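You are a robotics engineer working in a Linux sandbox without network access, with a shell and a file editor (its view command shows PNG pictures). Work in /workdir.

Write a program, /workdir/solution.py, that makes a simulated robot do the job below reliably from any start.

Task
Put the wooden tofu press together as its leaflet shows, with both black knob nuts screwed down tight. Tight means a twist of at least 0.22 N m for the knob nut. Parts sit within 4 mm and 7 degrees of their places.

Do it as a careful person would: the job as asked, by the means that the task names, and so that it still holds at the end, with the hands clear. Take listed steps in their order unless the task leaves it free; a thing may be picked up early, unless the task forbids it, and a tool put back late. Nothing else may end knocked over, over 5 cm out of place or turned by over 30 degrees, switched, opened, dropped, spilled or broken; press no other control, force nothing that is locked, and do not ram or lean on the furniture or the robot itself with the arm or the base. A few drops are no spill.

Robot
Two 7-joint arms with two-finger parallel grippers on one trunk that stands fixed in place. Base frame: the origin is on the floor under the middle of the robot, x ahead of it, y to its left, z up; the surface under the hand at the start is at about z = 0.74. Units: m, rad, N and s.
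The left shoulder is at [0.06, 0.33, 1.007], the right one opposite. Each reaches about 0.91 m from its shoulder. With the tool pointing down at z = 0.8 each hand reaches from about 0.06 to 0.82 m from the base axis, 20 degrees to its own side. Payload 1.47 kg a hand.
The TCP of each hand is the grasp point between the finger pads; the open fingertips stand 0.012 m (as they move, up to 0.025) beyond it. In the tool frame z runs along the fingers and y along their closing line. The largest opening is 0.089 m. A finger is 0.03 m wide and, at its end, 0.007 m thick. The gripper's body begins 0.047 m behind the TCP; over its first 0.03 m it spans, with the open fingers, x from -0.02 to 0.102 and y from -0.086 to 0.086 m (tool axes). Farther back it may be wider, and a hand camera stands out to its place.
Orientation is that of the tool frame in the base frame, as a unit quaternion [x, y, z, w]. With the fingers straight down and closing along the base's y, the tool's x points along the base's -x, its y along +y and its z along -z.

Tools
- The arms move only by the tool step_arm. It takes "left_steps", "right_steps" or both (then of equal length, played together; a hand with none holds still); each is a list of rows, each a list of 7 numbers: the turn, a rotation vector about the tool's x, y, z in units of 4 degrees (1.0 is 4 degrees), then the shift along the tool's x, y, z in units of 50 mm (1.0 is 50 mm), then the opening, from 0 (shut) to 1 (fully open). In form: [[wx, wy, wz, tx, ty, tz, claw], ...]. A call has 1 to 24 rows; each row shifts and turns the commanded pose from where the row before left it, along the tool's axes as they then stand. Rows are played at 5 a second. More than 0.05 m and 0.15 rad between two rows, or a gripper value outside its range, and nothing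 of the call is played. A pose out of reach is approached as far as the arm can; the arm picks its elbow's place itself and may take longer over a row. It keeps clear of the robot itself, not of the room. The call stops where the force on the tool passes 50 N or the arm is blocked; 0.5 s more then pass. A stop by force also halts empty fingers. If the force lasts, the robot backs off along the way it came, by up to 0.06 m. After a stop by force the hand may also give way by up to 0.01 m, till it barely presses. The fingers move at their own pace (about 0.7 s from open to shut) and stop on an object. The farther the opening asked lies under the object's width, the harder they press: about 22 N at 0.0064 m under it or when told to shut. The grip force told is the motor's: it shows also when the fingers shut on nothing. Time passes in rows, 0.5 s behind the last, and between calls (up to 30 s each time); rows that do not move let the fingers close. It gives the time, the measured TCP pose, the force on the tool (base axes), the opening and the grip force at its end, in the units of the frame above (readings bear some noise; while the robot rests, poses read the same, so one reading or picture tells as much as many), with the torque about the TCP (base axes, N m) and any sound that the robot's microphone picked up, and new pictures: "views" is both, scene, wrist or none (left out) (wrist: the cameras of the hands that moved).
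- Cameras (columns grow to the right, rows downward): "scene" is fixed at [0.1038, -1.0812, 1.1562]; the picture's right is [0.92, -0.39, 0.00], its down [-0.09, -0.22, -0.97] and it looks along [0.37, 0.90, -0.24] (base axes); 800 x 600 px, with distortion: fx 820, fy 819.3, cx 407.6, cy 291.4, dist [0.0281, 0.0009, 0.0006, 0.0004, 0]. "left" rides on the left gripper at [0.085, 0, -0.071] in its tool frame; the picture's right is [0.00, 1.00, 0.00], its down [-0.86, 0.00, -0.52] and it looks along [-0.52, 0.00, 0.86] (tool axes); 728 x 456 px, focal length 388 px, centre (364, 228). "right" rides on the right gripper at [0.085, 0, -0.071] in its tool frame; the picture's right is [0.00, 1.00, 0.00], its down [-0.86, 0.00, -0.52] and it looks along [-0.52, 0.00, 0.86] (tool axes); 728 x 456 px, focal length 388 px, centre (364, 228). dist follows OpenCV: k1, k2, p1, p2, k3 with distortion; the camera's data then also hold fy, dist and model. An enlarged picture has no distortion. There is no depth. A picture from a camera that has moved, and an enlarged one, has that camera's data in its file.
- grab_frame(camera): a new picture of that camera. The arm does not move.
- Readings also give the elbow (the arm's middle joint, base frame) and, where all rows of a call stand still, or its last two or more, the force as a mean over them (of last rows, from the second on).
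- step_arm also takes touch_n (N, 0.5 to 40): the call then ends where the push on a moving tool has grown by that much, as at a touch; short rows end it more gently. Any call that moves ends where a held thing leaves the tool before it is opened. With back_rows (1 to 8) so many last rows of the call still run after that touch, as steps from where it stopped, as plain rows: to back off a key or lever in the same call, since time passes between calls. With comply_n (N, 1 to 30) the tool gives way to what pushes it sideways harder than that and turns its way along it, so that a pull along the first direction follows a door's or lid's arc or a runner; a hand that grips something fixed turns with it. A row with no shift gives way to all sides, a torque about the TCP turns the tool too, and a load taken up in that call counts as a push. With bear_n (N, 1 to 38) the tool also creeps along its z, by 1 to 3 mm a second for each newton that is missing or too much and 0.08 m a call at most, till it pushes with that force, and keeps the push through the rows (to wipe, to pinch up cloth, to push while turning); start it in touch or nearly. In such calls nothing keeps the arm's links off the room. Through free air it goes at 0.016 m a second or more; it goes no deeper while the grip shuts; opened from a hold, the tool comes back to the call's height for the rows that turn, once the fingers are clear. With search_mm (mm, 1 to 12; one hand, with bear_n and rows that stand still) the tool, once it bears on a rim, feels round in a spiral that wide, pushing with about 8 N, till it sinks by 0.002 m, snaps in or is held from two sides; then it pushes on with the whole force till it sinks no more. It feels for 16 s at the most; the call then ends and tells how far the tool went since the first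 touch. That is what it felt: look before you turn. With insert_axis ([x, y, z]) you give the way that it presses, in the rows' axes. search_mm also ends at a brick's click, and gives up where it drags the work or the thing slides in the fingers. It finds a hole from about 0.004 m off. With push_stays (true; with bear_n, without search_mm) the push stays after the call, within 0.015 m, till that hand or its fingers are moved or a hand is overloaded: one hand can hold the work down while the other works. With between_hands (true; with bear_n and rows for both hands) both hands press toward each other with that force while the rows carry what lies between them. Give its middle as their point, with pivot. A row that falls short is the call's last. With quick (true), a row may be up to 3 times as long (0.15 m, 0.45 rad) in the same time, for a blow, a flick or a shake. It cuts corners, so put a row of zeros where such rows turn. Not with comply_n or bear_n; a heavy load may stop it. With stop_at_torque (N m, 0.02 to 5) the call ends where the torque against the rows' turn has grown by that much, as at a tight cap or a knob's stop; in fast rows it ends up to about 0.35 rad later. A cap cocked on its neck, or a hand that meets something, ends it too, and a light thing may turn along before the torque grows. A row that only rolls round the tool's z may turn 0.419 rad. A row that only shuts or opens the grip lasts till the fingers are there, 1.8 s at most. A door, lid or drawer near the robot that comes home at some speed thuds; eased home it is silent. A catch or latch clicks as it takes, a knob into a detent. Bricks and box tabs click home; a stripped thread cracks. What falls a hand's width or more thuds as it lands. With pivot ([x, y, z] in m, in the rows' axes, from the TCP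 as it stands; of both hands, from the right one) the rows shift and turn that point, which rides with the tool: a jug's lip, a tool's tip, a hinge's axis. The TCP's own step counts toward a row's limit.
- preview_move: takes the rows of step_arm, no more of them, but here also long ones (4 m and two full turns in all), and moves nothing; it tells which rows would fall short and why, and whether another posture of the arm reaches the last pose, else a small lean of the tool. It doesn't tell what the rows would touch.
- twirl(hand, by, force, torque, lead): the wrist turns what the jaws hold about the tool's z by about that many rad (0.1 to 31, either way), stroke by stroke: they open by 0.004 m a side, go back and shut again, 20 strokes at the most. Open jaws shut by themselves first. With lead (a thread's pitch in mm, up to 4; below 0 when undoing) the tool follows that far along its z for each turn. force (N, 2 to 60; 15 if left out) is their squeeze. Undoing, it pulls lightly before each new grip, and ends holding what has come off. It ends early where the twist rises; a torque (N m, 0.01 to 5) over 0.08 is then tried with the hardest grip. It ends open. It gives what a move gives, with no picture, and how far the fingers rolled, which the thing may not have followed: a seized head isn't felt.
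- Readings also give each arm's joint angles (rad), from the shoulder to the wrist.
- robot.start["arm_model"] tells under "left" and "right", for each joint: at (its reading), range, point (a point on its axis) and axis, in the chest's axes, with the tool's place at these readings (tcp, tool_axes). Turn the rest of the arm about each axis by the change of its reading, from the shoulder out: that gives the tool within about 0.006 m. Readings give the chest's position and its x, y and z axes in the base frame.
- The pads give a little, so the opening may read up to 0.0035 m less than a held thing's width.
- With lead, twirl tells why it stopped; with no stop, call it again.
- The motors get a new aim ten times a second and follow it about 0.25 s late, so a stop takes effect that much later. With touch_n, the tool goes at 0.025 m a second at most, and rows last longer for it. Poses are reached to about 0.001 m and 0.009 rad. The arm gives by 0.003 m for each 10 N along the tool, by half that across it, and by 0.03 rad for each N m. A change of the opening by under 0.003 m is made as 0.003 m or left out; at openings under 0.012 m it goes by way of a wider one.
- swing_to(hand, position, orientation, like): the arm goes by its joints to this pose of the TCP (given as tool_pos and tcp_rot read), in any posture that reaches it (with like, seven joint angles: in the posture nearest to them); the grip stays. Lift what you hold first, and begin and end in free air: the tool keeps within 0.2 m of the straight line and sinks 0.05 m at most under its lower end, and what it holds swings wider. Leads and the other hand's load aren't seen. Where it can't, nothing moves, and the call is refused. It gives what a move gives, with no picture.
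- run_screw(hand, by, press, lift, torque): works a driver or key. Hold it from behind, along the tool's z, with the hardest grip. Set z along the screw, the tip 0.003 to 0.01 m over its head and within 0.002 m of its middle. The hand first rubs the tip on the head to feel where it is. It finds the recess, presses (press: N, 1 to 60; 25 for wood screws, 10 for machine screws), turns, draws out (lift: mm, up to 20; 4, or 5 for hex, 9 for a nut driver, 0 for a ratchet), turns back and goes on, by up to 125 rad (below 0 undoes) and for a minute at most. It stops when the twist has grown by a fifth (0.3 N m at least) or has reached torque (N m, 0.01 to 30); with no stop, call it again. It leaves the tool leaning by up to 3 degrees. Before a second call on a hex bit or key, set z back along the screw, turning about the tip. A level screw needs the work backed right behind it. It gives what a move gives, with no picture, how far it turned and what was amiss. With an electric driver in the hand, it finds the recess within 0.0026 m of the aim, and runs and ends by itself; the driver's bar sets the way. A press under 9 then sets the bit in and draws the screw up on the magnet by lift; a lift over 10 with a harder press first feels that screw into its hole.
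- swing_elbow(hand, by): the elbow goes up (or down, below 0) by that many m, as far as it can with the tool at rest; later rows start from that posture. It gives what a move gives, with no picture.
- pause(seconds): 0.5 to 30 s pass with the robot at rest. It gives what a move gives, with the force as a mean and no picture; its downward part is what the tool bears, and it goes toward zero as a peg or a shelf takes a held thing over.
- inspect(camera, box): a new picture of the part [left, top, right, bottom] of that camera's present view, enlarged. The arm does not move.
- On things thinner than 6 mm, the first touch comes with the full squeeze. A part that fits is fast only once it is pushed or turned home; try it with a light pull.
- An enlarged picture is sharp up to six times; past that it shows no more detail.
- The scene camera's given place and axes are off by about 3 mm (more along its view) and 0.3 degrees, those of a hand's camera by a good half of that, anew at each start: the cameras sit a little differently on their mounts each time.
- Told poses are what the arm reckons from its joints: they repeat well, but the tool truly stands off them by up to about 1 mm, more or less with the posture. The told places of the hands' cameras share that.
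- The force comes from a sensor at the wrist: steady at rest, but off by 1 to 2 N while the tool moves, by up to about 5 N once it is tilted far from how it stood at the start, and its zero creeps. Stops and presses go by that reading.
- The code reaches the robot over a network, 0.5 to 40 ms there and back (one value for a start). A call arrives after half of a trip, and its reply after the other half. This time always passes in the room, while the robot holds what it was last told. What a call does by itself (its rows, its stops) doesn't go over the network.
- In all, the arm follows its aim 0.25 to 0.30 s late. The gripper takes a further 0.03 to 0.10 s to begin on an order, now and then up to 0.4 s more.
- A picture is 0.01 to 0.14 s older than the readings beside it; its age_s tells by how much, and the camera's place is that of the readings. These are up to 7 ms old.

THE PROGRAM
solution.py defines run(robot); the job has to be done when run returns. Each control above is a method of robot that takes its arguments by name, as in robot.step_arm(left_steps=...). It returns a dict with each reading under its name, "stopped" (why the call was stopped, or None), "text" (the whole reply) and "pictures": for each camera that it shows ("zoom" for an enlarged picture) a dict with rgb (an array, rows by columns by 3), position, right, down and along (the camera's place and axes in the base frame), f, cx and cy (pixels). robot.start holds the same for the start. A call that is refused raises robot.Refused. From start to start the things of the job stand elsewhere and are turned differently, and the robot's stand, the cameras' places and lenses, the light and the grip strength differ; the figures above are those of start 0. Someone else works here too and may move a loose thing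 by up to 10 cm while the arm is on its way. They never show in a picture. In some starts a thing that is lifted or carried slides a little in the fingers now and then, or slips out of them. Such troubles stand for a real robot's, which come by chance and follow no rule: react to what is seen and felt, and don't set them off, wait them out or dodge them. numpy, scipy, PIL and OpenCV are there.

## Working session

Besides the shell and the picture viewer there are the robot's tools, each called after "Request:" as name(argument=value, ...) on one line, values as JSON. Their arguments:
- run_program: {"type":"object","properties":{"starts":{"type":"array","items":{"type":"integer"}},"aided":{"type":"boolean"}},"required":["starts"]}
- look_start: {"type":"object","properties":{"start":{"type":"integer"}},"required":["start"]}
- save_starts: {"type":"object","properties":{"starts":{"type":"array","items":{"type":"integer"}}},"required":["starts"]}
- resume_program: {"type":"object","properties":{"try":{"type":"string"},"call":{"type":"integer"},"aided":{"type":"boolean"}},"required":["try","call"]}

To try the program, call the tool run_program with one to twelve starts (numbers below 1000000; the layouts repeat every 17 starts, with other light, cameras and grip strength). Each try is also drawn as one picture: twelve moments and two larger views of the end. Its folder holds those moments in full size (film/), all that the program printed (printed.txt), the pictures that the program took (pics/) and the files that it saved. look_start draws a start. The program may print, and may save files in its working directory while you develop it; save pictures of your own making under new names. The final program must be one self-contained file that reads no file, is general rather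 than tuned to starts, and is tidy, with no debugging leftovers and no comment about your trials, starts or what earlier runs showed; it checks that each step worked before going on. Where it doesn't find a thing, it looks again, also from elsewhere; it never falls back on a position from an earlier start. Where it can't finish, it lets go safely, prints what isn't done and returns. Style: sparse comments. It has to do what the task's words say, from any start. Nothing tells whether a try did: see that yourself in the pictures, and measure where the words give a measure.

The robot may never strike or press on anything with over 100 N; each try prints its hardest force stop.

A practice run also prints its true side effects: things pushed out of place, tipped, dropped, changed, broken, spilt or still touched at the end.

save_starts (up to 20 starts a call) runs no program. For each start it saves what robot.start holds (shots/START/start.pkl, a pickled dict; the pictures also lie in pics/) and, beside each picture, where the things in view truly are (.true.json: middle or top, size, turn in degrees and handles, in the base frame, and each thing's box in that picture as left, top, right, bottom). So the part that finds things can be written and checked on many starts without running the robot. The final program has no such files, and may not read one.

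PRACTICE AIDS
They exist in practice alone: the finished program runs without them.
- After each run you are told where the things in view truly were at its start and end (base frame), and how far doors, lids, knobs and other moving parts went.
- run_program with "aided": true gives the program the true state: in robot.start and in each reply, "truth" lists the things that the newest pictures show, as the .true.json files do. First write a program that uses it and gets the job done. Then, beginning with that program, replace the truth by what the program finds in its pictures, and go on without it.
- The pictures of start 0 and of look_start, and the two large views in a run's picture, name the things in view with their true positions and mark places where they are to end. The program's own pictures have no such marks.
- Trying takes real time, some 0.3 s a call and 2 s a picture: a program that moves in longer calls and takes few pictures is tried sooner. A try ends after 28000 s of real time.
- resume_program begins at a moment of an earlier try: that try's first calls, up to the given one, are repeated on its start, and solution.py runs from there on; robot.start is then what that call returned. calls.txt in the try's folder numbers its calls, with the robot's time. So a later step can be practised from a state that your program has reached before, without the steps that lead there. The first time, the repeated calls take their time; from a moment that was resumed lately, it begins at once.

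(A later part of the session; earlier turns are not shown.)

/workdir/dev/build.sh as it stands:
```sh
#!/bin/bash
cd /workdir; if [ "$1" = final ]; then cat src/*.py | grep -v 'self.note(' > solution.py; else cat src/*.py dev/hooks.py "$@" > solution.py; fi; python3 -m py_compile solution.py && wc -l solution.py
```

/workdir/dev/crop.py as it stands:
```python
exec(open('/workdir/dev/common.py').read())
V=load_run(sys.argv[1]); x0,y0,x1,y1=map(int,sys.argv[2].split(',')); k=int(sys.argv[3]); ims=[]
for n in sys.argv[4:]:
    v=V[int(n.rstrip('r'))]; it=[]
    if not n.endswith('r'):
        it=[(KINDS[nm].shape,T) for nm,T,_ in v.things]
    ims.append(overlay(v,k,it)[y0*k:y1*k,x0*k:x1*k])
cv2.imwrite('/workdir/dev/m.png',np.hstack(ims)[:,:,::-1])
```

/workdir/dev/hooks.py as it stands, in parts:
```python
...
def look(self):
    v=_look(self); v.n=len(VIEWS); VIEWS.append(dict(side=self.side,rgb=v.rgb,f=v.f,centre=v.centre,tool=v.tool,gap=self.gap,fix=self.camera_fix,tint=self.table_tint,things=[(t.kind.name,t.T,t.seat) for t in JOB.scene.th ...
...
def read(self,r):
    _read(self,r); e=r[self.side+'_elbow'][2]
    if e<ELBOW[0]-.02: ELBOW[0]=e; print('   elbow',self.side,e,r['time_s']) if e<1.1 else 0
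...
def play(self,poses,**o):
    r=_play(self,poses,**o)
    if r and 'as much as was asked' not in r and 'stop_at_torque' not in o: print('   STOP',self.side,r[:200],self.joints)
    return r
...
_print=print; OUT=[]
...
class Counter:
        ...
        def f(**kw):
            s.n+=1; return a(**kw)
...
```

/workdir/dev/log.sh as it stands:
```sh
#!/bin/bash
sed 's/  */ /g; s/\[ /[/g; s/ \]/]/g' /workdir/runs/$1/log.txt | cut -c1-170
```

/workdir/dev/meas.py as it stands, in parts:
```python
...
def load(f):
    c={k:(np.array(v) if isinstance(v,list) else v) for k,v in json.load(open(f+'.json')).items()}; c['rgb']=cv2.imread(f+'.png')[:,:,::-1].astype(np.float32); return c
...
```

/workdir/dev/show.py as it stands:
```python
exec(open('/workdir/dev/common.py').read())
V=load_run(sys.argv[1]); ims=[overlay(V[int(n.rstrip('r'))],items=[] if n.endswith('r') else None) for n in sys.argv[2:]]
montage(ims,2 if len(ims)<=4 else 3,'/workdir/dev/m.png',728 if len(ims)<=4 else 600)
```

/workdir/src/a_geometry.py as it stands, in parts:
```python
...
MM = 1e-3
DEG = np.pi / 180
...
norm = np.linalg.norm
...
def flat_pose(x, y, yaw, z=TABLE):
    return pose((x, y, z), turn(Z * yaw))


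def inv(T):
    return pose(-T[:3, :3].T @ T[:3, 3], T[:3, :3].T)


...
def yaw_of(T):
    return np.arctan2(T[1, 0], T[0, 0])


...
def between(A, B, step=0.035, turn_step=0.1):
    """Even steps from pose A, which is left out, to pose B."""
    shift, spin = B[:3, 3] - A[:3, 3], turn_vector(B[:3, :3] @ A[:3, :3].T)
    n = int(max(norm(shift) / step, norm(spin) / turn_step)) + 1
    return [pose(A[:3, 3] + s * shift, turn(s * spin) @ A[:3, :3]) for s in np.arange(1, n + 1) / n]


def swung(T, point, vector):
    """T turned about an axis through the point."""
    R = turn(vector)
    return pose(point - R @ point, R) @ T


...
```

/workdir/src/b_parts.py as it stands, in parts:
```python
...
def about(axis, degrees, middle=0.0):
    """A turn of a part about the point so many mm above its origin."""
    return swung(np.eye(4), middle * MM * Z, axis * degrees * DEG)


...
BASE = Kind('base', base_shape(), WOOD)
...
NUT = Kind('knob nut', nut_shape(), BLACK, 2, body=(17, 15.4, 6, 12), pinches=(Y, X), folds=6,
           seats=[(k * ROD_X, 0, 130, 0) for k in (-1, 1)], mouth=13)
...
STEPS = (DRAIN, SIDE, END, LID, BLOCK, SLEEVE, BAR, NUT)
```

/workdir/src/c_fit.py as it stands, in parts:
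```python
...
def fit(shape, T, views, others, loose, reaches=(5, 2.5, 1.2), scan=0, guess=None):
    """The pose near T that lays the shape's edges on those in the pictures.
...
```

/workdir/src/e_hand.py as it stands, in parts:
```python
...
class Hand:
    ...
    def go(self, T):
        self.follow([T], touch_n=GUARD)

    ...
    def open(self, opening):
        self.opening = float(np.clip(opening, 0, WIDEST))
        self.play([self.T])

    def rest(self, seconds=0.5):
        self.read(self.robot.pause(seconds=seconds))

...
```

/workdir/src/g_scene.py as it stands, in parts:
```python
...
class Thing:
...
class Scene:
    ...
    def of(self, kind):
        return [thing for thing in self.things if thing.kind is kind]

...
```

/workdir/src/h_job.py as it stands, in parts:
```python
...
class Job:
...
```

```bash
cd /workdir; dev/log.sh 018_start0 | grep -n "" | sed -n '/cross bar/,$p' | cut -c1-150 | head -150
```

```text
57:PLAN cross bar [497.51 18. 749.] 0 left cost 2.1 tilt 0 lean 0 tip [-46. 0. 8.]
58: refined v49 cross bar 0.95 [1.35 0.15 0.06]
59: gap -14.4
60:Trouble: the fingers did not close on the cross bar
61: refresh cross bar -0.2
62: refresh knob nut 0.8
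63: refresh knob nut 0.7
64:@363
65:PLAN cross bar [406.06 51.29 749.] 0 left cost 6.1 tilt 0 lean 0 tip [-46. 0. 8.]
66: refined v54 cross bar 0.96 [0.94 0.22 0.06]
67: gap -0.1 gap 0.0299
68: v55 0.91 0.92 0.92 3 [-1.1 -0. -4.9 4.2] b 0.9 120 m 14
69: v56 0.91 0.91 0.91 3 [-1.1 -0. -4.9 4.3] b 0.92 117 m 1.4 mouth 35.3 down 18.4
70: retry [0.0, -0.0, -0.0]
71: v57 0.94 0.94 0.94 3 [-1.1 -0.1 -4.8 4.2] b 0.93 119 m 15
72: v58 0.93 0.94 0.95 3 [-1.1 -0.1 -4.9 4.2] b 0.92 117 m 0.78 mouth 36.0 down 0.1
73:@414
74:PLAN knob nut [700.47 -196.98 752.] 0 right cost 2.9 tilt 5 lean 0 tip [0. 0. 8.]
75: refined v60 knob nut 0.81 [-1.99 0.22 1.]
76: gap 3.2 gap 0.034
77: v61 0.73 0.73 0.35 33 [-0.4 0.3 1.9 0.5] b 0.92 198 m 14
78: v62 0.74 0.73 0.34 33 [-0.5 0.3 2. 0.5] b 0.95 177 m 0.43 mouth 14.3!
79: landed 14.2 [-0.4, -0.4, 3.2] [7.2, 12.2, -0.1] 3.8
80: retry [-0.0, 0.0, -0.0]
81: v63 0.73 0.73 0.32 33 [-0.2 0.2 1.8 0.4] b 0.94 224 m 13
82: v64 0.73 0.74 0.33 33 [-0.5 0.3 2. 0.6] b 0.95 177 m 0.74 mouth 14.2!
83: landed 14.1 [-0.1, 0.7, 2.9] [-19.0, -12.0, 0.0] 4.1
84: retry [0.9, -0.8, -0.0]
85: v65 0.72 0.71 0.29 33 [-0.4 0.3 1.9 0.6] b 0.95 183 m 12
86: v66 0.73 0.73 0.32 33 [-0.6 0.3 2.1 0.7] b 0.93 172 m 0.25 mouth 14.0!
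87: landed 14.0 [-0.8, -0.3, 3.4] [-13.7, -12.9, -0.0] 3.6
88: retry [-0.1, 1.2, 0.0]
89: v67 0.73 0.75 0.32 33 [-0.3 0.3 1.9 0.6] b 0.94 226 m 13
90: v68 0.71 0.73 0.33 33 [-0.4 0.3 1.9 0.6] b 0.92 177 m 0.75 mouth 13.7!
91: landed 13.6 [-0.5, -0.5, 3.7] [-14.8, -4.1, -0.1] 3.3
92: retry [-0.8, -0.9, -0.0]
93: v69 0.73 0.72 0.32 33 [-0.4 0.3 1.9 0.7] b 0.92 195 m 13
94: v70 0.74 0.73 0.33 33 [-0.7 0.3 2.2 0.8] b 0.94 174 m 0.68 mouth 9.9 down 1.4
95:@502
96:PLAN knob nut [540.28 -198.17 752.] 1 left cost 3.5 tilt 10 lean 0 tip [0. 0. 8.]
97: refined v72 knob nut 0.87 [-0.81 -1.19 -0.09]
98: gap 3.2 gap 0.034
99: v73 0.86 0.88 0.88 3 [-0.8 0. 1.3 0.5] b 0.92 139 m 13
100: v74 0.88 0.88 0.88 3 [-0.7 0.1 1.2 0.5] b 0.88 121 m 0.36 mouth 14.2!
101: landed 13.4 [-0.4, 0.2, 3.0] [-17.4, -17.2, 0.0] 4.0 down 1.2
102:@534
103: strokes left 0.0 403.7 643.7 [0.0, 0.0, 0.0]
104: nut 76 0.851 [2.707, 0.441, 0.95] -0.053 0.871 0.0
105: closed 0.034 [0.95, 0.2, 0.46] 0.001
106: stroke None 403.688 [-1.4, -2.4, 0.7] 0.021
107: open [-0.45, -0.15, 0.77] 0.01
108: nut 77 0.85 [-0.21, 1.065, 0.506] 0.226 0.87 0.583
109: closed 0.034 [-0.07, 0.3, 0.44] -0.01
110: stroke None 403.9 [-1.3, -3.0, 0.6] 0.043
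111: open [-0.61, -0.49, 0.49] 0.001
112: nut 78 0.85 [-0.245, 1.221, 0.329] 0.213 0.869 1.25
113: closed 0.034 [0.02, 0.23, 0.63] 0.02
114: stroke None 403.433 [-4.7, -1.6, 0.4] -0.012
115: open [-0.75, 0.32, 0.46] -0.011
116: nut 79 0.829 [-0.376, 1.775, 0.321] -0.035 0.868 1.918
117: closed 0.034 [-1.04, 0.22, 0.55] -0.01
118: stroke None 403.794 [-4.5, -1.8, 0.5] 0.015
119: open [-0.61, 0.28, 0.24] -0.021
120: nut 80 0.843 [0.687, 1.232, 0.465] 0.326 0.867 2.584
121: closed 0.034 [-0.66, 0.74, 0.71] 0.01
122: stroke None 403.326 [-3.2, -1.1, 0.4] -0.022
123: open [-0.97, 0.1, -0.13] -0.009
124: nut 81 0.854 [0.84, 1.026, 0.421] 0.134 0.866 3.253
125: closed 0.034 [0.21, 0.52, 0.79] 0.0
126: stroke None 403.539 [-4.0, -2.4, 0.1] 0.026
127: open [-0.61, 0.24, 0.38] -0.001
128: nut 82 0.85 [0.143, 1.184, 0.699] -0.012 0.866 3.919
129: closed 0.034 [0.27, 0.71, 0.5] -0.01
130: stroke None 403.582 [-4.0, -1.8, 2.7] 0.005
131: open [-0.22, 0.16, 0.64] -0.011
132: nut 83 0.834 [-0.312, 0.986, 0.508] 0.79 0.865 4.586
133: closed 0.034 [0.49, 0.31, 0.55] 0.0
134: stroke None 403.539 [-0.5, -3.2, 0.3] 0.012
135: open [-0.41, -0.43, 0.09] 0.0
136: nut 84 0.825 [-0.07, 1.151, 0.291] -0.036 0.864 5.255
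137: closed 0.034 [-0.53, 0.78, 1.16] -0.03
138: stroke None 403.54 [0.1, -2.4, 3.2] 0.021
139: open [-0.14, -0.47, 1.3] 0.0
140: nut 85 0.815 [-0.139, -0.035, 0.323] 0.564 0.863 5.921
141: closed 0.034 [-1.1, 0.99, 0.37] 0.03
142: stroke stopped in row 6 (left hand): the torque grew by the amount asked; the commanded pose is now the measured one 613.075 [-0.8, 2.3, 0.6] 0.0
143: creep 612.181 [2.5, 0.3, 0.2] 0.049 0.034
144: creep 611.195 [0.2, 2.7, 0.5] 0.11 0.034
145: creep 609.796 [1.2, 2.6, -0.8] 0.119 0.034
146: creep 608.905 [1.5, 2.0, -2.3] 0.159 0.034
147: creep 607.412 [0.0, 3.3, -0.9] 0.07 0.034
148: creep 606.744 [0.3, 2.4, -1.7] 0.141 0.034
149: creep 605.25 [1.0, 2.0, -1.5] 0.179 0.034
150: creep 604.169 [1.7, 1.9, -2.2] 0.199 0.034
151: creep 603.087 [0.6, 1.0, -2.4] 0.21 0.034
152: creep 602.006 [1.0, 1.9, -1.5] 0.191 0.034
153: creep 600.669 [0.9, 0.5, -2.6] 0.149 0.034
154: creep 599.746 [0.7, 0.9, -2.5] 0.249 0.034
155: open [-0.15, 0.67, -1.05] 0.019
156: nut 86 0.784 [0.003, -1.618, 0.56] 1.273 0.863 6.045
157: closed 0.034 [0.58, 0.17, 0.55] 0.02
158: stroke stopped in row 2 (left hand): the torque grew by the amount asked; the commanded pose is now the measured one 600.513 [1.4, -0.2, 0.9] -0.
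159: creep 600.257 [0.7, 0.0, 0.9] 0.13 0.034
160: creep 599.077 [-0.4, 0.4, 0.9] 0.17 0.034
161: creep 597.742 [-0.5, -1.3, 0.4] 0.19 0.034
162: creep 596.819 [-1.4, -0.8, 0.5] 0.19 0.034
163: creep 595.282 [2.1, -1.2, 0.4] 0.109 0.034
164: creep 594.412 [1.8, -0.2, 1.2] 0.12 0.034
165: creep 593.233 [1.9, 0.4, 1.5] 0.16 0.034
166: creep 591.952 [2.4, 0.6, 1.1] 0.118 0.034
167: creep 590.566 [0.0, 2.1, 3.0] 0.068 0.033
168: creep 589.798 [-2.5, 3.4, 4.1] 0.068 0.033
169: creep 588.414 [-4.8, 3.4, 4.4] 0.145 0.033
170: creep 587.541 [-5.1, 3.2, 4.9] 0.19 0.033
171: open [-0.35, 0.85, 0.89] 0.01
172: nut 87 0.802 [-0.392, -0.871, 0.544] 13.077 0.863 6.082
173: closed 0.034 [0.13, -0.03, 0.89] -0.01
174: stroke stopped in row 2 (left hand): the torque grew by the amount asked; the commanded pose is now the measured one 600.001 [0.5, 0.3, 1.0] -0.1
175: creep 599.589 [-0.1, 0.2, 0.6] 0.16 0.034
176: creep 598.31 [-0.4, 0.4, 2.3] 0.17 0.034
177: creep 597.23 [-0.3, 2.1, 3.2] 0.131 0.034
178: creep 595.949 [-0.2, 2.0, 2.8] 0.1 0.034
179: creep 595.026 [2.0, 0.9, 3.1] 0.17 0.034
180: creep 593.745 [1.8, 0.7, 3.4] 0.151 0.034
181: creep 592.823 [2.2, 0.9, 3.3] 0.121 0.034
182: creep 591.439 [0.1, 0.6, 5.0] 0.08 0.033
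183: creep 590.311 [-0.4, 0.5, 4.9] 0.08 0.033
184: creep 589.03 [0.5, 0.0, 4.9] 0.08 0.033
185: creep 588.158 [-0.3, -0.4, 4.8] 0.17 0.033
186: creep 586.773 [0.0, -0.3, 6.0] 0.24 0.033
187: open [0.1, 0.73, 0.65] 0.0
188: nut 88 0.76 [0.231, -0.566, 0.423] 13.437 0.863 6.12
189: closed 0.034 [0.44, -0.27, 0.32] -0.01
190: stroke stopped in row 2 (left hand): the torque grew by the amount asked; the commanded pose is now the measured one 599.746 [1.3, 1.5, 0.5] -0.0
191: creep 598.978 [3.3, 0.8, 0.9] 0.17 0.034
192: creep 597.798 [2.8, 2.8, 1.2] 0.142 0.034
193: creep 596.462 [4.2, 1.4, 2.3] 0.151 0.034
194: creep 595.282 [5.0, 1.6, 2.9] 0.143 0.034
195: creep 594.103 [3.8, 1.3, 3.9] 0.153 0.034
196: creep 592.823 [5.1, -0.7, 3.7] 0.104 0.033
197: creep 591.951 [5.0, -1.7, 3.6] 0.104 0.033
198: creep 590.567 [2.9, -1.5, 5.1] 0.112 0.033
199: creep 589.798 [5.2, -2.5, 4.8] 0.174 0.033
200: creep 588.518 [5.5, -3.6, 4.4] 0.194 0.033
201: creep 587.285 [5.0, -2.9, 4.8] 0.252 0.033
202: creep 586.157 [5.8, -4.9, 5.3] 0.263 0.033
203: open [0.36, 0.55, 0.0] 0.01
204: nut 89 0.766 [0.213, -1.206, 0.66] 14.26 0.863 6.159
205: closed 0.034 [0.5, 0.13, 0.63] 0.01
206: stroke stopped in row 2 (left hand): the torque grew by the amount asked; the commanded pose is now the measured one 600.002 [1.3, 1.2, 0.3] -0.1
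```

View /workdir/runs/018_start0/film.png

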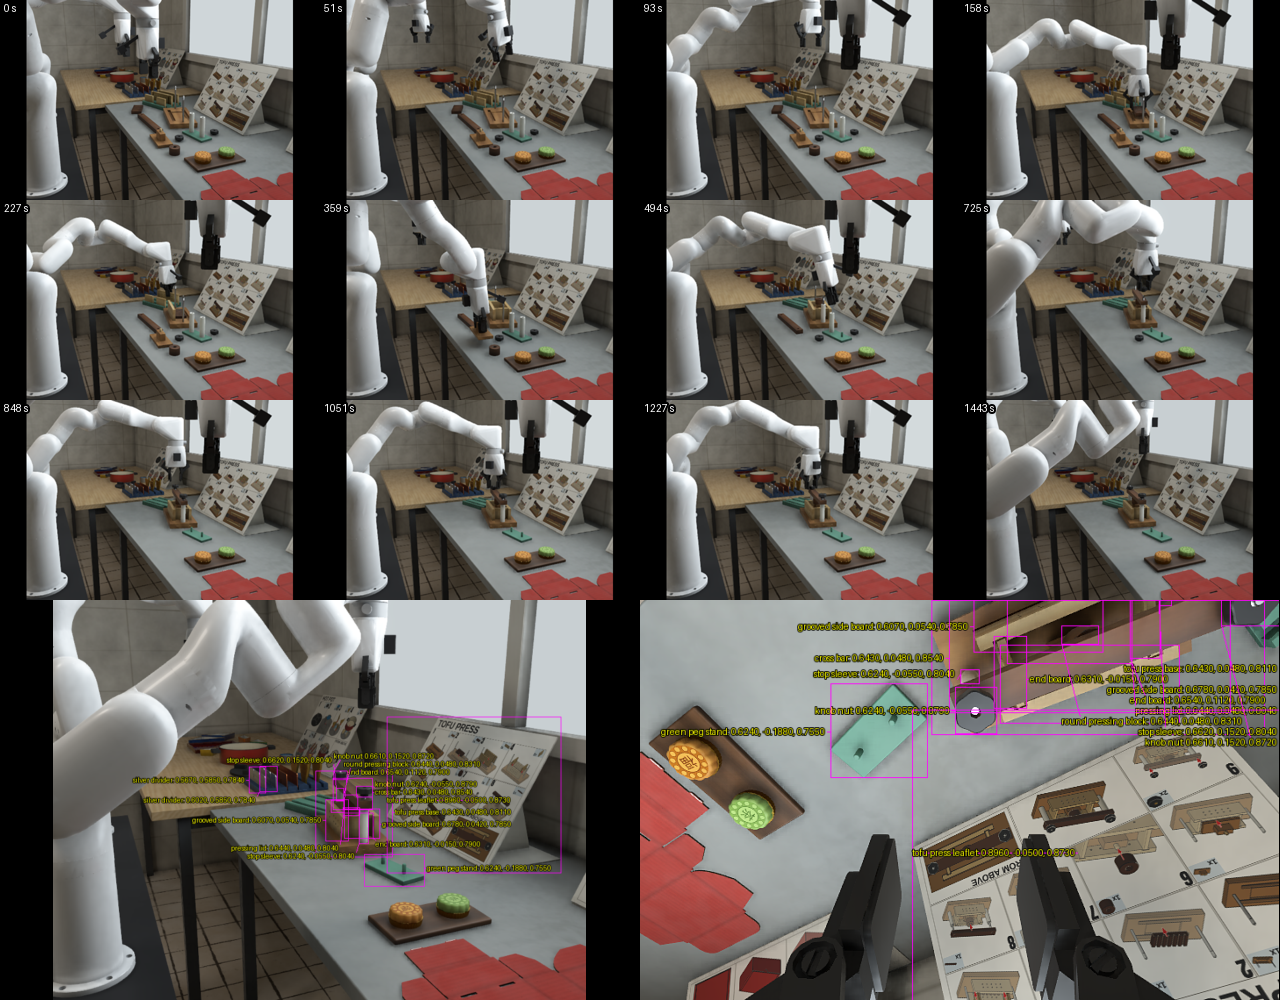

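```bash
cd /workdir; dev/log.sh 018_start0 | grep -v -E "creep|^ closed|^ open|^ stroke " | tail -28 | cut -c1-150; python3 dev/crop.py 018_start0 290,150,440,330 3 78 78r 86r 87r
```

```text
 nut 83 0.834 [-0.312, 0.986, 0.508] 0.79 0.865 4.586
 nut 84 0.825 [-0.07, 1.151, 0.291] -0.036 0.864 5.255
 nut 85 0.815 [-0.139, -0.035, 0.323] 0.564 0.863 5.921
 nut 86 0.784 [0.003, -1.618, 0.56] 1.273 0.863 6.045
 nut 87 0.802 [-0.392, -0.871, 0.544] 13.077 0.863 6.082
 nut 88 0.76 [0.231, -0.566, 0.423] 13.437 0.863 6.12
 nut 89 0.766 [0.213, -1.206, 0.66] 14.26 0.863 6.159
 nut 90 0.767 [-0.49, -0.149, 0.493] 13.678 0.863 6.197
 nut 91 0.795 [0.402, -1.125, 0.719] 13.574 0.863 6.235
 nut 92 0.773 [-0.501, -1.52, 0.964] 13.913 0.863 6.273
 nut 93 0.795 [0.984, -1.273, 0.846] 13.676 0.863 6.312
 nut 94 0.793 [-0.677, -0.932, 1.062] 12.562 0.863 6.35
 nut 95 0.794 [-0.625, -0.164, 0.887] 14.086 0.863 6.389
 nut 96 0.783 [-0.147, -0.738, 0.938] 13.512 0.863 6.426
 nut 97 0.761 [0.795, -1.115, 0.892] 13.377 0.863 6.464
 nut 98 0.794 [-0.978, -1.897, 0.816] 13.579 0.863 6.502
 nut 99 0.774 [0.207, -0.963, 0.85] 14.256 0.863 6.54
 nut 100 0.762 [0.343, -0.866, 0.875] 14.977 0.863 6.581
 nut 101 0.781 [0.913, -1.789, 0.842] 14.288 0.863 6.618
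 nut 102 0.781 [0.347, -1.143, 0.939] 14.95 0.863 6.658
@964
 strokes right 0.0 88.7 328.7 [0.0, 0.0, 0.0]
Trouble: the right arm did not get through (None)
@998
 strokes right 0.0 88.5 328.5 [0.0, 0.0, 0.0]
 nut 107 0.199 [0.86, -3.229, 0.147] -4.771 0.87 0.0
Trouble: the knob nut is not where it was seen
Trace <run_path>.Trouble: the right arm did not get through (None)
```

View /workdir/dev/m.png

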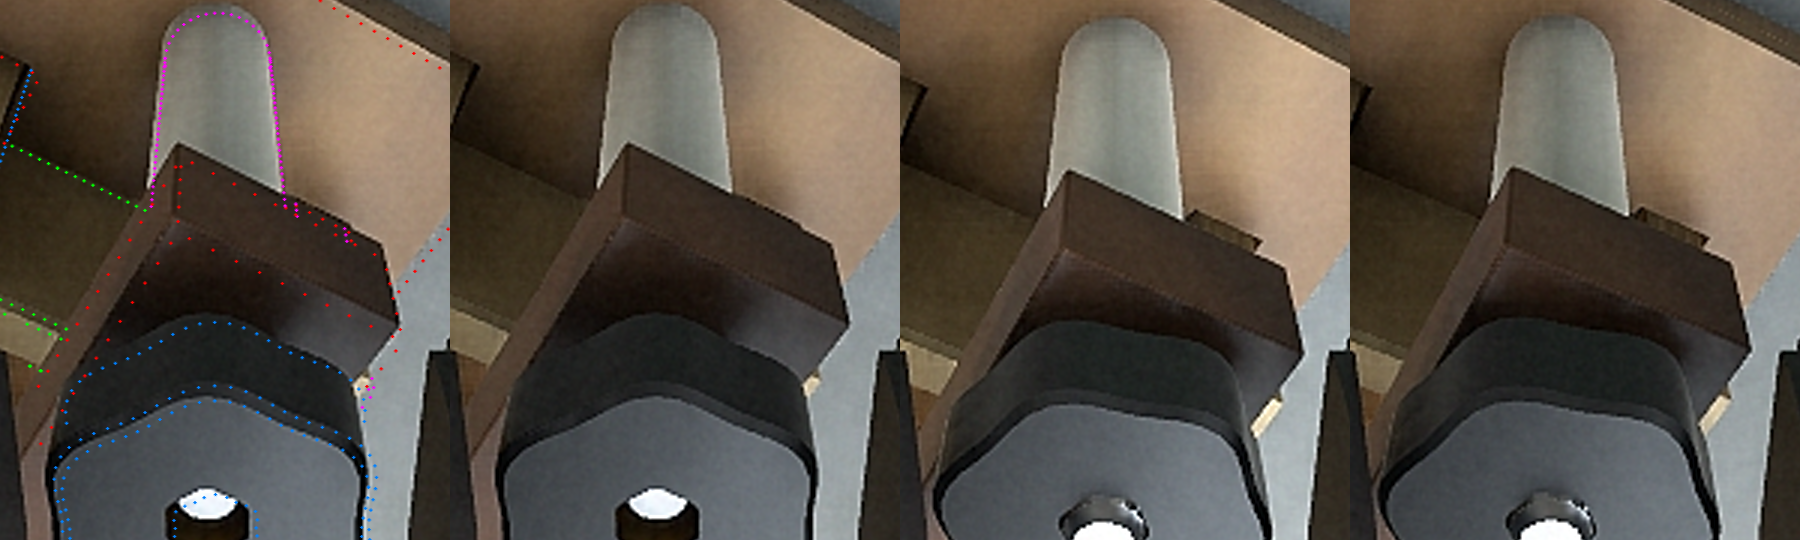

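```bash
cd /workdir; grep grab_frame runs/018_start0/calls.txt | sed -n '85,87p'; cat > dev/x.py <<'E'
def run(robot):
    h=Hand(robot,'left'); h.opening=0.044; h.rest(); T0=h.T; c=T0[:3,3].copy()
    _print(h.T[:3,3],h.joints)
    for a in range(0,-70,-5):
        h.play(between(h.T,swung(T0,c,Z*a*DEG))); h.open(0.01); h.rest(); g=h.gap; f=h.force; t=h.torque
        r=robot.pause(seconds=.5)
        _print(a,round(yaw_of(h.T@inv(T0))/DEG,1),g*1e3,r['left_finger_force'],f,t[2]); h.open(0.044)
E
dev/build.sh dev/x.py
```

```text
615 1030.0 s grab_frame
624 1054.0 s grab_frame
643 1070.8 s grab_frame
1589 solution.py
```

Request:
resume_program(try="018_start0", call=643)

```text
start 0: the program ran to its end; ended at 1140 s after 71 calls; force stops 0; side effects: none; picture: runs/019_start0/film.png
truly, at the start (base frame, m): tofu press base middle [0.653, 0.032, 0.811], turned -106.0 degrees; ribbed drain board middle [0.516, 0.245, 0.749], turned 66.0 degrees; grooved side board middle [0.676, 0.3, 0.779], turned -70.0 degrees; end board middle [0.647, 0.237, 0.774], turned -70.0 degrees; grooved side board middle [0.721, 0.316, 0.779], turned -70.0 degrees; end board middle [0.614, 0.331, 0.774], turned -70.0 degrees; pressing lid middle [0.472, -0.18, 0.767], turned -95.0 degrees; round pressing block middle [0.476, -0.294, 0.753], turned 168.0 degrees; stop sleeve middle [0.618, -0.157, 0.79], turned 101.0 degrees; stop sleeve middle [0.629, -0.22, 0.79], turned 101.0 degrees; cross bar middle [0.498, 0.018, 0.749], turned -90.0 degrees; knob nut middle [0.701, -0.196, 0.749], turned 103.0 degrees; knob nut middle [0.541, -0.197, 0.749], turned -5.0 degrees; baked mooncake middle [0.527, -0.395, 0.761], turned -100.0 degrees; green peg stand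 middle [0.623, -0.188, 0.755], turned -79.0 degrees; cooling board middle [0.572, -0.395, 0.745], turned -90.0 degrees
truly, at the end (base frame, m): tofu press base middle [0.65, 0.039, 0.811], turned -104.0 degrees; grooved side board middle [0.615, 0.047, 0.785], turned 76.0 degrees; end board middle [0.634, -0.024, 0.79], turned -14.0 degrees; grooved side board middle [0.685, 0.03, 0.785], turned -104.0 degrees; end board middle [0.665, 0.102, 0.79], turned -14.0 degrees; pressing lid middle [0.651, 0.039, 0.804], turned -104.0 degrees; round pressing block middle [0.652, 0.039, 0.831], turned -71.0 degrees; stop sleeve middle [0.676, 0.141, 0.804], turned 52.0 degrees; stop sleeve middle [0.624, -0.063, 0.804], turned 130.0 degrees; cross bar middle [0.65, 0.039, 0.854], turned 76.0 degrees; knob nut middle [0.624, -0.063, 0.879], turned 61.0 degrees; knob nut middle [0.675, 0.141, 0.872], turned -89.0 degrees; green drying rack middle [0.676, 0.3, 0.751], turned -70.0 degrees; tofu press leaflet middle [0.896, -0.05, 0.873], turned -91.0 degrees; red gift box left front ear middle [0.452, -0.557, 0.741], turned to -0.0 degrees (shut 90.0, open 0.0); red gift box front wall middle [0.451, -0.67, 0.741], turned to 0.0 degrees (shut 90.0, open 0.0)
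truly, parts that move: red gift box left front ear turns from 90 (shut) to 0 (open) degrees: -0 at the start, -0 to -0 on the way, -0 at the end; red gift box front wall turns from 90 (shut) to 0 (open) degrees: 0 at the start, 0 to 0 on the way, 0 at the end; red gift box left outer wall turns from 90 (shut) to 0 (open) degrees: -0 at the start, -0 to -0 on the way, -0 at the end
[0.68 0.14 0.89] [0.291, 0.67, 0.009, 1.312, -0.007, 1.159, 2.11]
0 -0.2 33.2 21.8 [-2.89  0.16  0.64] 0.0
-5 -4.9 33.7 22.3 [-1.57  0.64  0.7 ] -0.01
-10 -9.7 34.0 22.0 [0.5  0.8  0.58] 0.04
-15 -15.3 34.0 21.3 [-2.2   0.76  0.92] -0.01
-20 -20.1 33.7 22.0 [-0.8   1.27  0.68] -0.02
-25 -25.4 33.2 21.7 [-1.06  1.63  0.9 ] -0.05
-30 -30.2 33.2 22.0 [-2.26  1.22  0.57] 0.01
-35 -34.6 33.7 22.2 [-2.37  0.75  0.82] 0.0
-40 -39.6 34.0 21.9 [-2.    1.87  0.72] 0.0
-45 -45.1 34.0 21.9 [-1.69  1.07  0.54] 0.01
-50 -50.3 33.7 21.8 [-0.26  1.33  0.81] 0.01
-55 -55.2 33.2 22.6 [-0.03  1.86  0.67] 0.03
-60 -60.1 33.2 21.9 [-1.95  2.25  0.88] 0.1
-65 -65.0 33.7 22.4 [-1.86  0.39  1.17] 0.03
```

```bash
cd /workdir; cat > dev/x.py <<'E'
def run(robot):
    h=Hand(robot,'left'); h.opening=0.044; h.rest(); _print(h.T[:3,3],yaw_of(h.T)/DEG,h.joints,h.force,h.torque)
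    for k in range(2):
        r=robot.twirl(hand='left',by=6,force=60,torque=0.3,lead=1.25); h.read(r)
        _print(r['text'][:420].replace('\n',' | ')); _print(h.T[:3,3],yaw_of(h.T)/DEG,h.gap,[ (k,v) for k,v in r.items() if not k.startswith(('left','right','text','chest','pict'))])
        robot.grab_frame(camera='left')
E
dev/build.sh dev/x.py
```

```text
1588 solution.py
```

Request:
resume_program(try="018_start0", call=624)

```text
start 0: the program ran to its end; ended at 1103 s after 5 calls; force stops 0; side effects: none; picture: runs/020_start0/film.png
truly, at the start (base frame, m): tofu press base middle [0.653, 0.032, 0.811], turned -106.0 degrees; ribbed drain board middle [0.516, 0.245, 0.749], turned 66.0 degrees; grooved side board middle [0.676, 0.3, 0.779], turned -70.0 degrees; end board middle [0.647, 0.237, 0.774], turned -70.0 degrees; grooved side board middle [0.721, 0.316, 0.779], turned -70.0 degrees; end board middle [0.614, 0.331, 0.774], turned -70.0 degrees; pressing lid middle [0.472, -0.18, 0.767], turned -95.0 degrees; round pressing block middle [0.476, -0.294, 0.753], turned 168.0 degrees; stop sleeve middle [0.618, -0.157, 0.79], turned 101.0 degrees; stop sleeve middle [0.629, -0.22, 0.79], turned 101.0 degrees; cross bar middle [0.498, 0.018, 0.749], turned -90.0 degrees; knob nut middle [0.701, -0.196, 0.749], turned 103.0 degrees; knob nut middle [0.541, -0.197, 0.749], turned -5.0 degrees; baked mooncake middle [0.527, -0.395, 0.761], turned -100.0 degrees; green peg stand middle [0.623, -0.188, 0.755], turned -79.0 degrees; cooling board middle [0.572, -0.395, 0.745], turned -90.0 degrees
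truly, at the end (base frame, m): tofu press base middle [0.65, 0.038, 0.811], turned -105.0 degrees; grooved side board middle [0.615, 0.047, 0.785], turned 75.0 degrees; end board middle [0.634, -0.024, 0.79], turned -14.0 degrees; grooved side board middle [0.685, 0.029, 0.785], turned -105.0 degrees; end board middle [0.666, 0.101, 0.79], turned -15.0 degrees; pressing lid middle [0.652, 0.038, 0.804], turned -104.0 degrees; round pressing block middle [0.652, 0.038, 0.831], turned -72.0 degrees; stop sleeve middle [0.677, 0.14, 0.804], turned 52.0 degrees; stop sleeve middle [0.624, -0.063, 0.804], turned 129.0 degrees; cross bar middle [0.651, 0.038, 0.854], turned 75.0 degrees; knob nut middle [0.624, -0.063, 0.879], turned 60.0 degrees; knob nut middle [0.677, 0.14, 0.872], turned -108.0 degrees; green drying rack middle [0.676, 0.3, 0.751], turned -70.0 degrees; tofu press leaflet middle [0.896, -0.05, 0.873], turned -91.0 degrees; red gift box left front ear middle [0.452, -0.557, 0.741], turned to -0.0 degrees (shut 90.0, open 0.0); red gift box front wall middle [0.451, -0.67, 0.741], turned to 0.0 degrees (shut 90.0, open 0.0)
truly, parts that move: red gift box left front ear turns from 90 (shut) to 0 (open) degrees: -0 at the start, -0 to -0 on the way, -0 at the end; red gift box front wall turns from 90 (shut) to 0 (open) degrees: 0 at the start, 0 to 0 on the way, 0 at the end; red gift box left outer wall turns from 90 (shut) to 0 (open) degrees: -0 at the start, -0 to -0 on the way, -0 at the end
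[0.68 0.14 0.89] 103.89756208586438 [0.276, 0.665, 0.031, 1.321, -0.021, 1.152, 2.122] [-0.49  0.53  0.36] [-0.04 -0.04 -0.01]
time_s: 1088.8 | left_tool_pos: [0.6769, 0.1402, 0.8922] | left_tcp_rot: [0.776, -0.631, 0.001, 0.001] | left_force: [-0.2, 0.5, 0.3] | left_mean force: [-0.35, 0.53, 0.38] | left_ft_torque: [-0.04, 0.0, -0.01] | left_finger_gap: 0.0512 | left_finger_force: 0.1 | left_joint angles: [0.051, 0.703, 0.365, 1.299, -0.25, 1.182, -0.935] | left_elbow: [0.2862, 0.2999, 1.1988] | right_tool_pos: [0.4141, -0.5954, 1.0946] | right_tcp_rot: [0.949, 
[0.68 0.14 0.89] -78.23215497653436 0.0512 [('stopped', None), ('time_s', 1088.8), ('fingers rolled', 6.004), ('strokes', 4)]
time_s: 1102.9 | left_tool_pos: [0.6766, 0.1404, 0.8924] | left_tcp_rot: [-0.685, 0.729, -0.001, -0.003] | left_force: [-0.3, 0.5, 0.5] | left_mean force: [-0.37, 0.38, 0.32] | left_ft_torque: [-0.05, -0.03, 0.0] | left_finger_gap: 0.0512 | left_finger_force: 0.0 | left_joint angles: [0.021, 0.712, 0.41, 1.297, -0.279, 1.19, -1.189] | left_elbow: [0.2869, 0.304, 1.1971] | right_tool_pos: [0.4141, -0.5954, 1.0946] | right_tcp_rot: [0.949, 
[0.68 0.14 0.89] -93.56420502783216 0.0512 [('stopped', 'the twist at the wrist rose to the torque asked for'), ('time_s', 1102.9), ('fingers rolled', 0.017), ('strokes', 2)]
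```

```bash
cd /workdir; cat > dev/x.py <<'E'
def run(robot):
    job=Job(robot); sc=job.scene; h=job.hands[0]; e=pickle.load(open('/workdir/runs/018_start0/views.pkl','rb'))[85]
    kinds={k.name:k for k in (BASE,)+STEPS}
    sc.things=[Thing(kinds[n],T) for n,T,s in e['things']]; h.camera_fix=e['fix']; h.opening=0.044
    nut=max(sc.of(NUT),key=lambda t:t.T[1,3])
    def see():
        v=h.look(); f=sc.fit(nut,[v],loose=(2*MM,2*MM,MM,.005,.005,.2),scan=2,reaches=(5,2.5,1.2)); nut.T=flat_pose(*f.T[:2,3],yaw_of(f.T),nut.T[2,3]); return round(f.score,2),round(yaw_of(f.T)/DEG,1)
    _print(see()); G=inv(nut.T)@h.T; G=about(Z,-yaw_of(G@np.diag([-1,1,-1,1.]))/DEG)@G; G[:2,3]=0
    def twist(): return (h.torque + np.cross(h.T[:3, 3] - nut.T[:3, 3], h.force))[2]
    for k in range(4):
        N=nut.T@about(Z,15); h.go(N@G); h.rest(); t0=twist(); f0=h.force; h.open(0.01); out=[h.gap*1e3]
        for a in range(3,37,3):
            h.play([N@about(Z,-a+2)@G,N@about(Z,-a+1)@G,N@about(Z,-a)@G]); out.append(f'{twist()-t0:.2f}/{h.gap*1e3:.1f}/{norm(h.force-f0):.0f}')
            if h.gap>0.0337: break
        _print(*out); nut.T=N@about(Z,-15)@about(Z,-(a if k==0 else a*.3)); h.open(0.044); _print(see())
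E
dev/build.sh dev/x.py
```

```text
1597 solution.py
```

Request:
resume_program(try="018_start0", call=624)

```text
start 0: the program crashed; ended at 1059 s after 3 calls; force stops 0; side effects: none; picture: runs/021_start0/film.png
truly, at the start (base frame, m): tofu press base middle [0.653, 0.032, 0.811], turned -106.0 degrees; ribbed drain board middle [0.516, 0.245, 0.749], turned 66.0 degrees; grooved side board middle [0.676, 0.3, 0.779], turned -70.0 degrees; end board middle [0.647, 0.237, 0.774], turned -70.0 degrees; grooved side board middle [0.721, 0.316, 0.779], turned -70.0 degrees; end board middle [0.614, 0.331, 0.774], turned -70.0 degrees; pressing lid middle [0.472, -0.18, 0.767], turned -95.0 degrees; round pressing block middle [0.476, -0.294, 0.753], turned 168.0 degrees; stop sleeve middle [0.618, -0.157, 0.79], turned 101.0 degrees; stop sleeve middle [0.629, -0.22, 0.79], turned 101.0 degrees; cross bar middle [0.498, 0.018, 0.749], turned -90.0 degrees; knob nut middle [0.701, -0.196, 0.749], turned 103.0 degrees; knob nut middle [0.541, -0.197, 0.749], turned -5.0 degrees; baked mooncake middle [0.527, -0.395, 0.761], turned -100.0 degrees; green peg stand middle [0.623, -0.188, 0.755], turned -79.0 degrees; cooling board middle [0.572, -0.395, 0.745], turned -90.0 degrees
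truly, at the end (base frame, m): tofu press base middle [0.651, 0.041, 0.811], turned -104.0 degrees; grooved side board middle [0.616, 0.049, 0.785], turned 76.0 degrees; end board middle [0.635, -0.023, 0.79], turned -13.0 degrees; grooved side board middle [0.686, 0.032, 0.785], turned -104.0 degrees; end board middle [0.666, 0.104, 0.79], turned -14.0 degrees; pressing lid middle [0.652, 0.04, 0.804], turned -104.0 degrees; round pressing block middle [0.653, 0.04, 0.831], turned -71.0 degrees; stop sleeve middle [0.676, 0.143, 0.804], turned 53.0 degrees; stop sleeve middle [0.626, -0.061, 0.804], turned 130.0 degrees; cross bar middle [0.651, 0.041, 0.854], turned 76.0 degrees; knob nut middle [0.626, -0.061, 0.879], turned 61.0 degrees; knob nut middle [0.675, 0.143, 0.872], turned -35.0 degrees; green drying rack middle [0.676, 0.3, 0.751], turned -70.0 degrees; tofu press leaflet middle [0.896, -0.05, 0.873], turned -91.0 degrees; red gift box left front ear middle [0.452, -0.557, 0.741], turned to -0.0 degrees (shut 90.0, open 0.0); red gift box front wall middle [0.451, -0.67, 0.741], turned to 0.0 degrees (shut 90.0, open 0.0)
truly, parts that move: red gift box left front ear turns from 90 (shut) to 0 (open) degrees: -0 at the start, -0 to -0 on the way, -0 at the end; red gift box front wall turns from 90 (shut) to 0 (open) degrees: 0 at the start, 0 to 0 on the way, 0 at the end
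(0.8, np.float64(44.4))
Traceback (most recent call last):
  File "solution.py", line 1593, in run
    N=nut.T@about(Z,15); h.go(N@G); h.rest(); t0=twist(); f0=h.force; h.open(0.01); out=[h.gap*1e3]
                         ~~~~^^^^^
  File "solution.py", line 798, in go
    self.follow([T], touch_n=GUARD)
    ~~~~~~~~~~~^^^^^^^^^^^^^^^^^^^^
  File "solution.py", line 795, in follow
    raise Trouble(f'the {self.side} arm did not get through ({stopped})')
<run_path>.Trouble: the left arm did not get through (stopped in row 13 (left hand): the force on the tool changed by as much as was asked; the commanded pose now lies on the row's line, as far along as the tool got)
```

```bash
cd /workdir; sed -i 's/    def see():/    nut.T=nut.T@about(Z,240)\n    def see():/' dev/x.py; dev/build.sh dev/x.py
```

```text
1598 solution.py
```

Request:
resume_program(try="018_start0", call=624)

```text
start 0: the program ran to its end; ended at 1117 s after 59 calls; force stops 0; side effects: none; picture: runs/022_start0/film.png
truly, at the start (base frame, m): tofu press base middle [0.653, 0.032, 0.811], turned -106.0 degrees; ribbed drain board middle [0.516, 0.245, 0.749], turned 66.0 degrees; grooved side board middle [0.676, 0.3, 0.779], turned -70.0 degrees; end board middle [0.647, 0.237, 0.774], turned -70.0 degrees; grooved side board middle [0.721, 0.316, 0.779], turned -70.0 degrees; end board middle [0.614, 0.331, 0.774], turned -70.0 degrees; pressing lid middle [0.472, -0.18, 0.767], turned -95.0 degrees; round pressing block middle [0.476, -0.294, 0.753], turned 168.0 degrees; stop sleeve middle [0.618, -0.157, 0.79], turned 101.0 degrees; stop sleeve middle [0.629, -0.22, 0.79], turned 101.0 degrees; cross bar middle [0.498, 0.018, 0.749], turned -90.0 degrees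; knob nut middle [0.701, -0.196, 0.749], turned 103.0 degrees; knob nut middle [0.541, -0.197, 0.749], turned -5.0 degrees; baked mooncake middle [0.527, -0.395, 0.761], turned -100.0 degrees; green peg stand middle [0.623, -0.188, 0.755], turned -79.0 degrees; cooling board middle [0.572, -0.395, 0.745], turned -90.0 degrees
truly, at the end (base frame, m): tofu press base middle [0.649, 0.039, 0.811], turned -104.0 degrees; grooved side board middle [0.614, 0.048, 0.785], turned 76.0 degrees; end board middle [0.633, -0.023, 0.79], turned -14.0 degrees; grooved side board middle [0.684, 0.03, 0.785], turned -104.0 degrees; end board middle [0.665, 0.102, 0.79], turned -14.0 degrees; pressing lid middle [0.65, 0.039, 0.804], turned -104.0 degrees; round pressing block middle [0.651, 0.039, 0.831], turned -71.0 degrees; stop sleeve middle [0.676, 0.141, 0.804], turned 52.0 degrees; stop sleeve middle [0.623, -0.062, 0.804], turned 129.0 degrees; cross bar middle [0.65, 0.039, 0.854], turned 75.0 degrees; knob nut middle [0.623, -0.062, 0.879], turned 61.0 degrees; knob nut middle [0.675, 0.141, 0.872], turned -109.0 degrees; green drying rack middle [0.676, 0.3, 0.751], turned -70.0 degrees; tofu press leaflet middle [0.896, -0.05, 0.873], turned -91.0 degrees; red gift box left front ear middle [0.452, -0.557, 0.741], turned to -0.0 degrees (shut 90.0, open 0.0); red gift box front wall middle [0.451, -0.67, 0.741], turned to 0.0 degrees (shut 90.0, open 0.0)
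truly, parts that move: red gift box left front ear turns from 90 (shut) to 0 (open) degrees: -0 at the start, -0 to -0 on the way, -0 at the end; red gift box front wall turns from 90 (shut) to 0 (open) degrees: 0 at the start, 0 to 0 on the way, 0 at the end
(0.8, np.float64(-75.8))
32.800000000000004 0.03/32.8/3 0.00/32.8/0 0.03/32.8/3 0.01/32.8/3 0.04/32.8/3 0.06/32.8/4 0.08/32.8/3 0.08/32.8/4 0.08/32.8/4 -0.02/32.8/3 0.12/32.8/3 0.12/32.8/3
(0.77, np.float64(-111.4))
32.800000000000004 0.13/32.8/5 0.18/32.8/5 0.24/32.8/5 0.26/32.8/5 0.30/32.8/5 0.40/32.8/6 0.43/33.2/7 0.43/33.2/7 0.31/33.7/6 0.27/33.7/6 0.31/34.0/6
(0.8, np.float64(-133.2))
32.800000000000004 0.40/32.8/2 0.51/33.2/5 0.40/33.2/6 0.33/33.7/7 0.33/33.7/7 0.30/34.0/6
(0.81, np.float64(-138.2))
32.800000000000004 0.49/33.2/3 0.36/33.7/3 0.29/33.7/5 0.30/34.0/6
(0.79, np.float64(-139.0))
```

```bash
cd /workdir; python3 dev/show.py 018_start0 61 62 73 74
```

```text
(no output)
```

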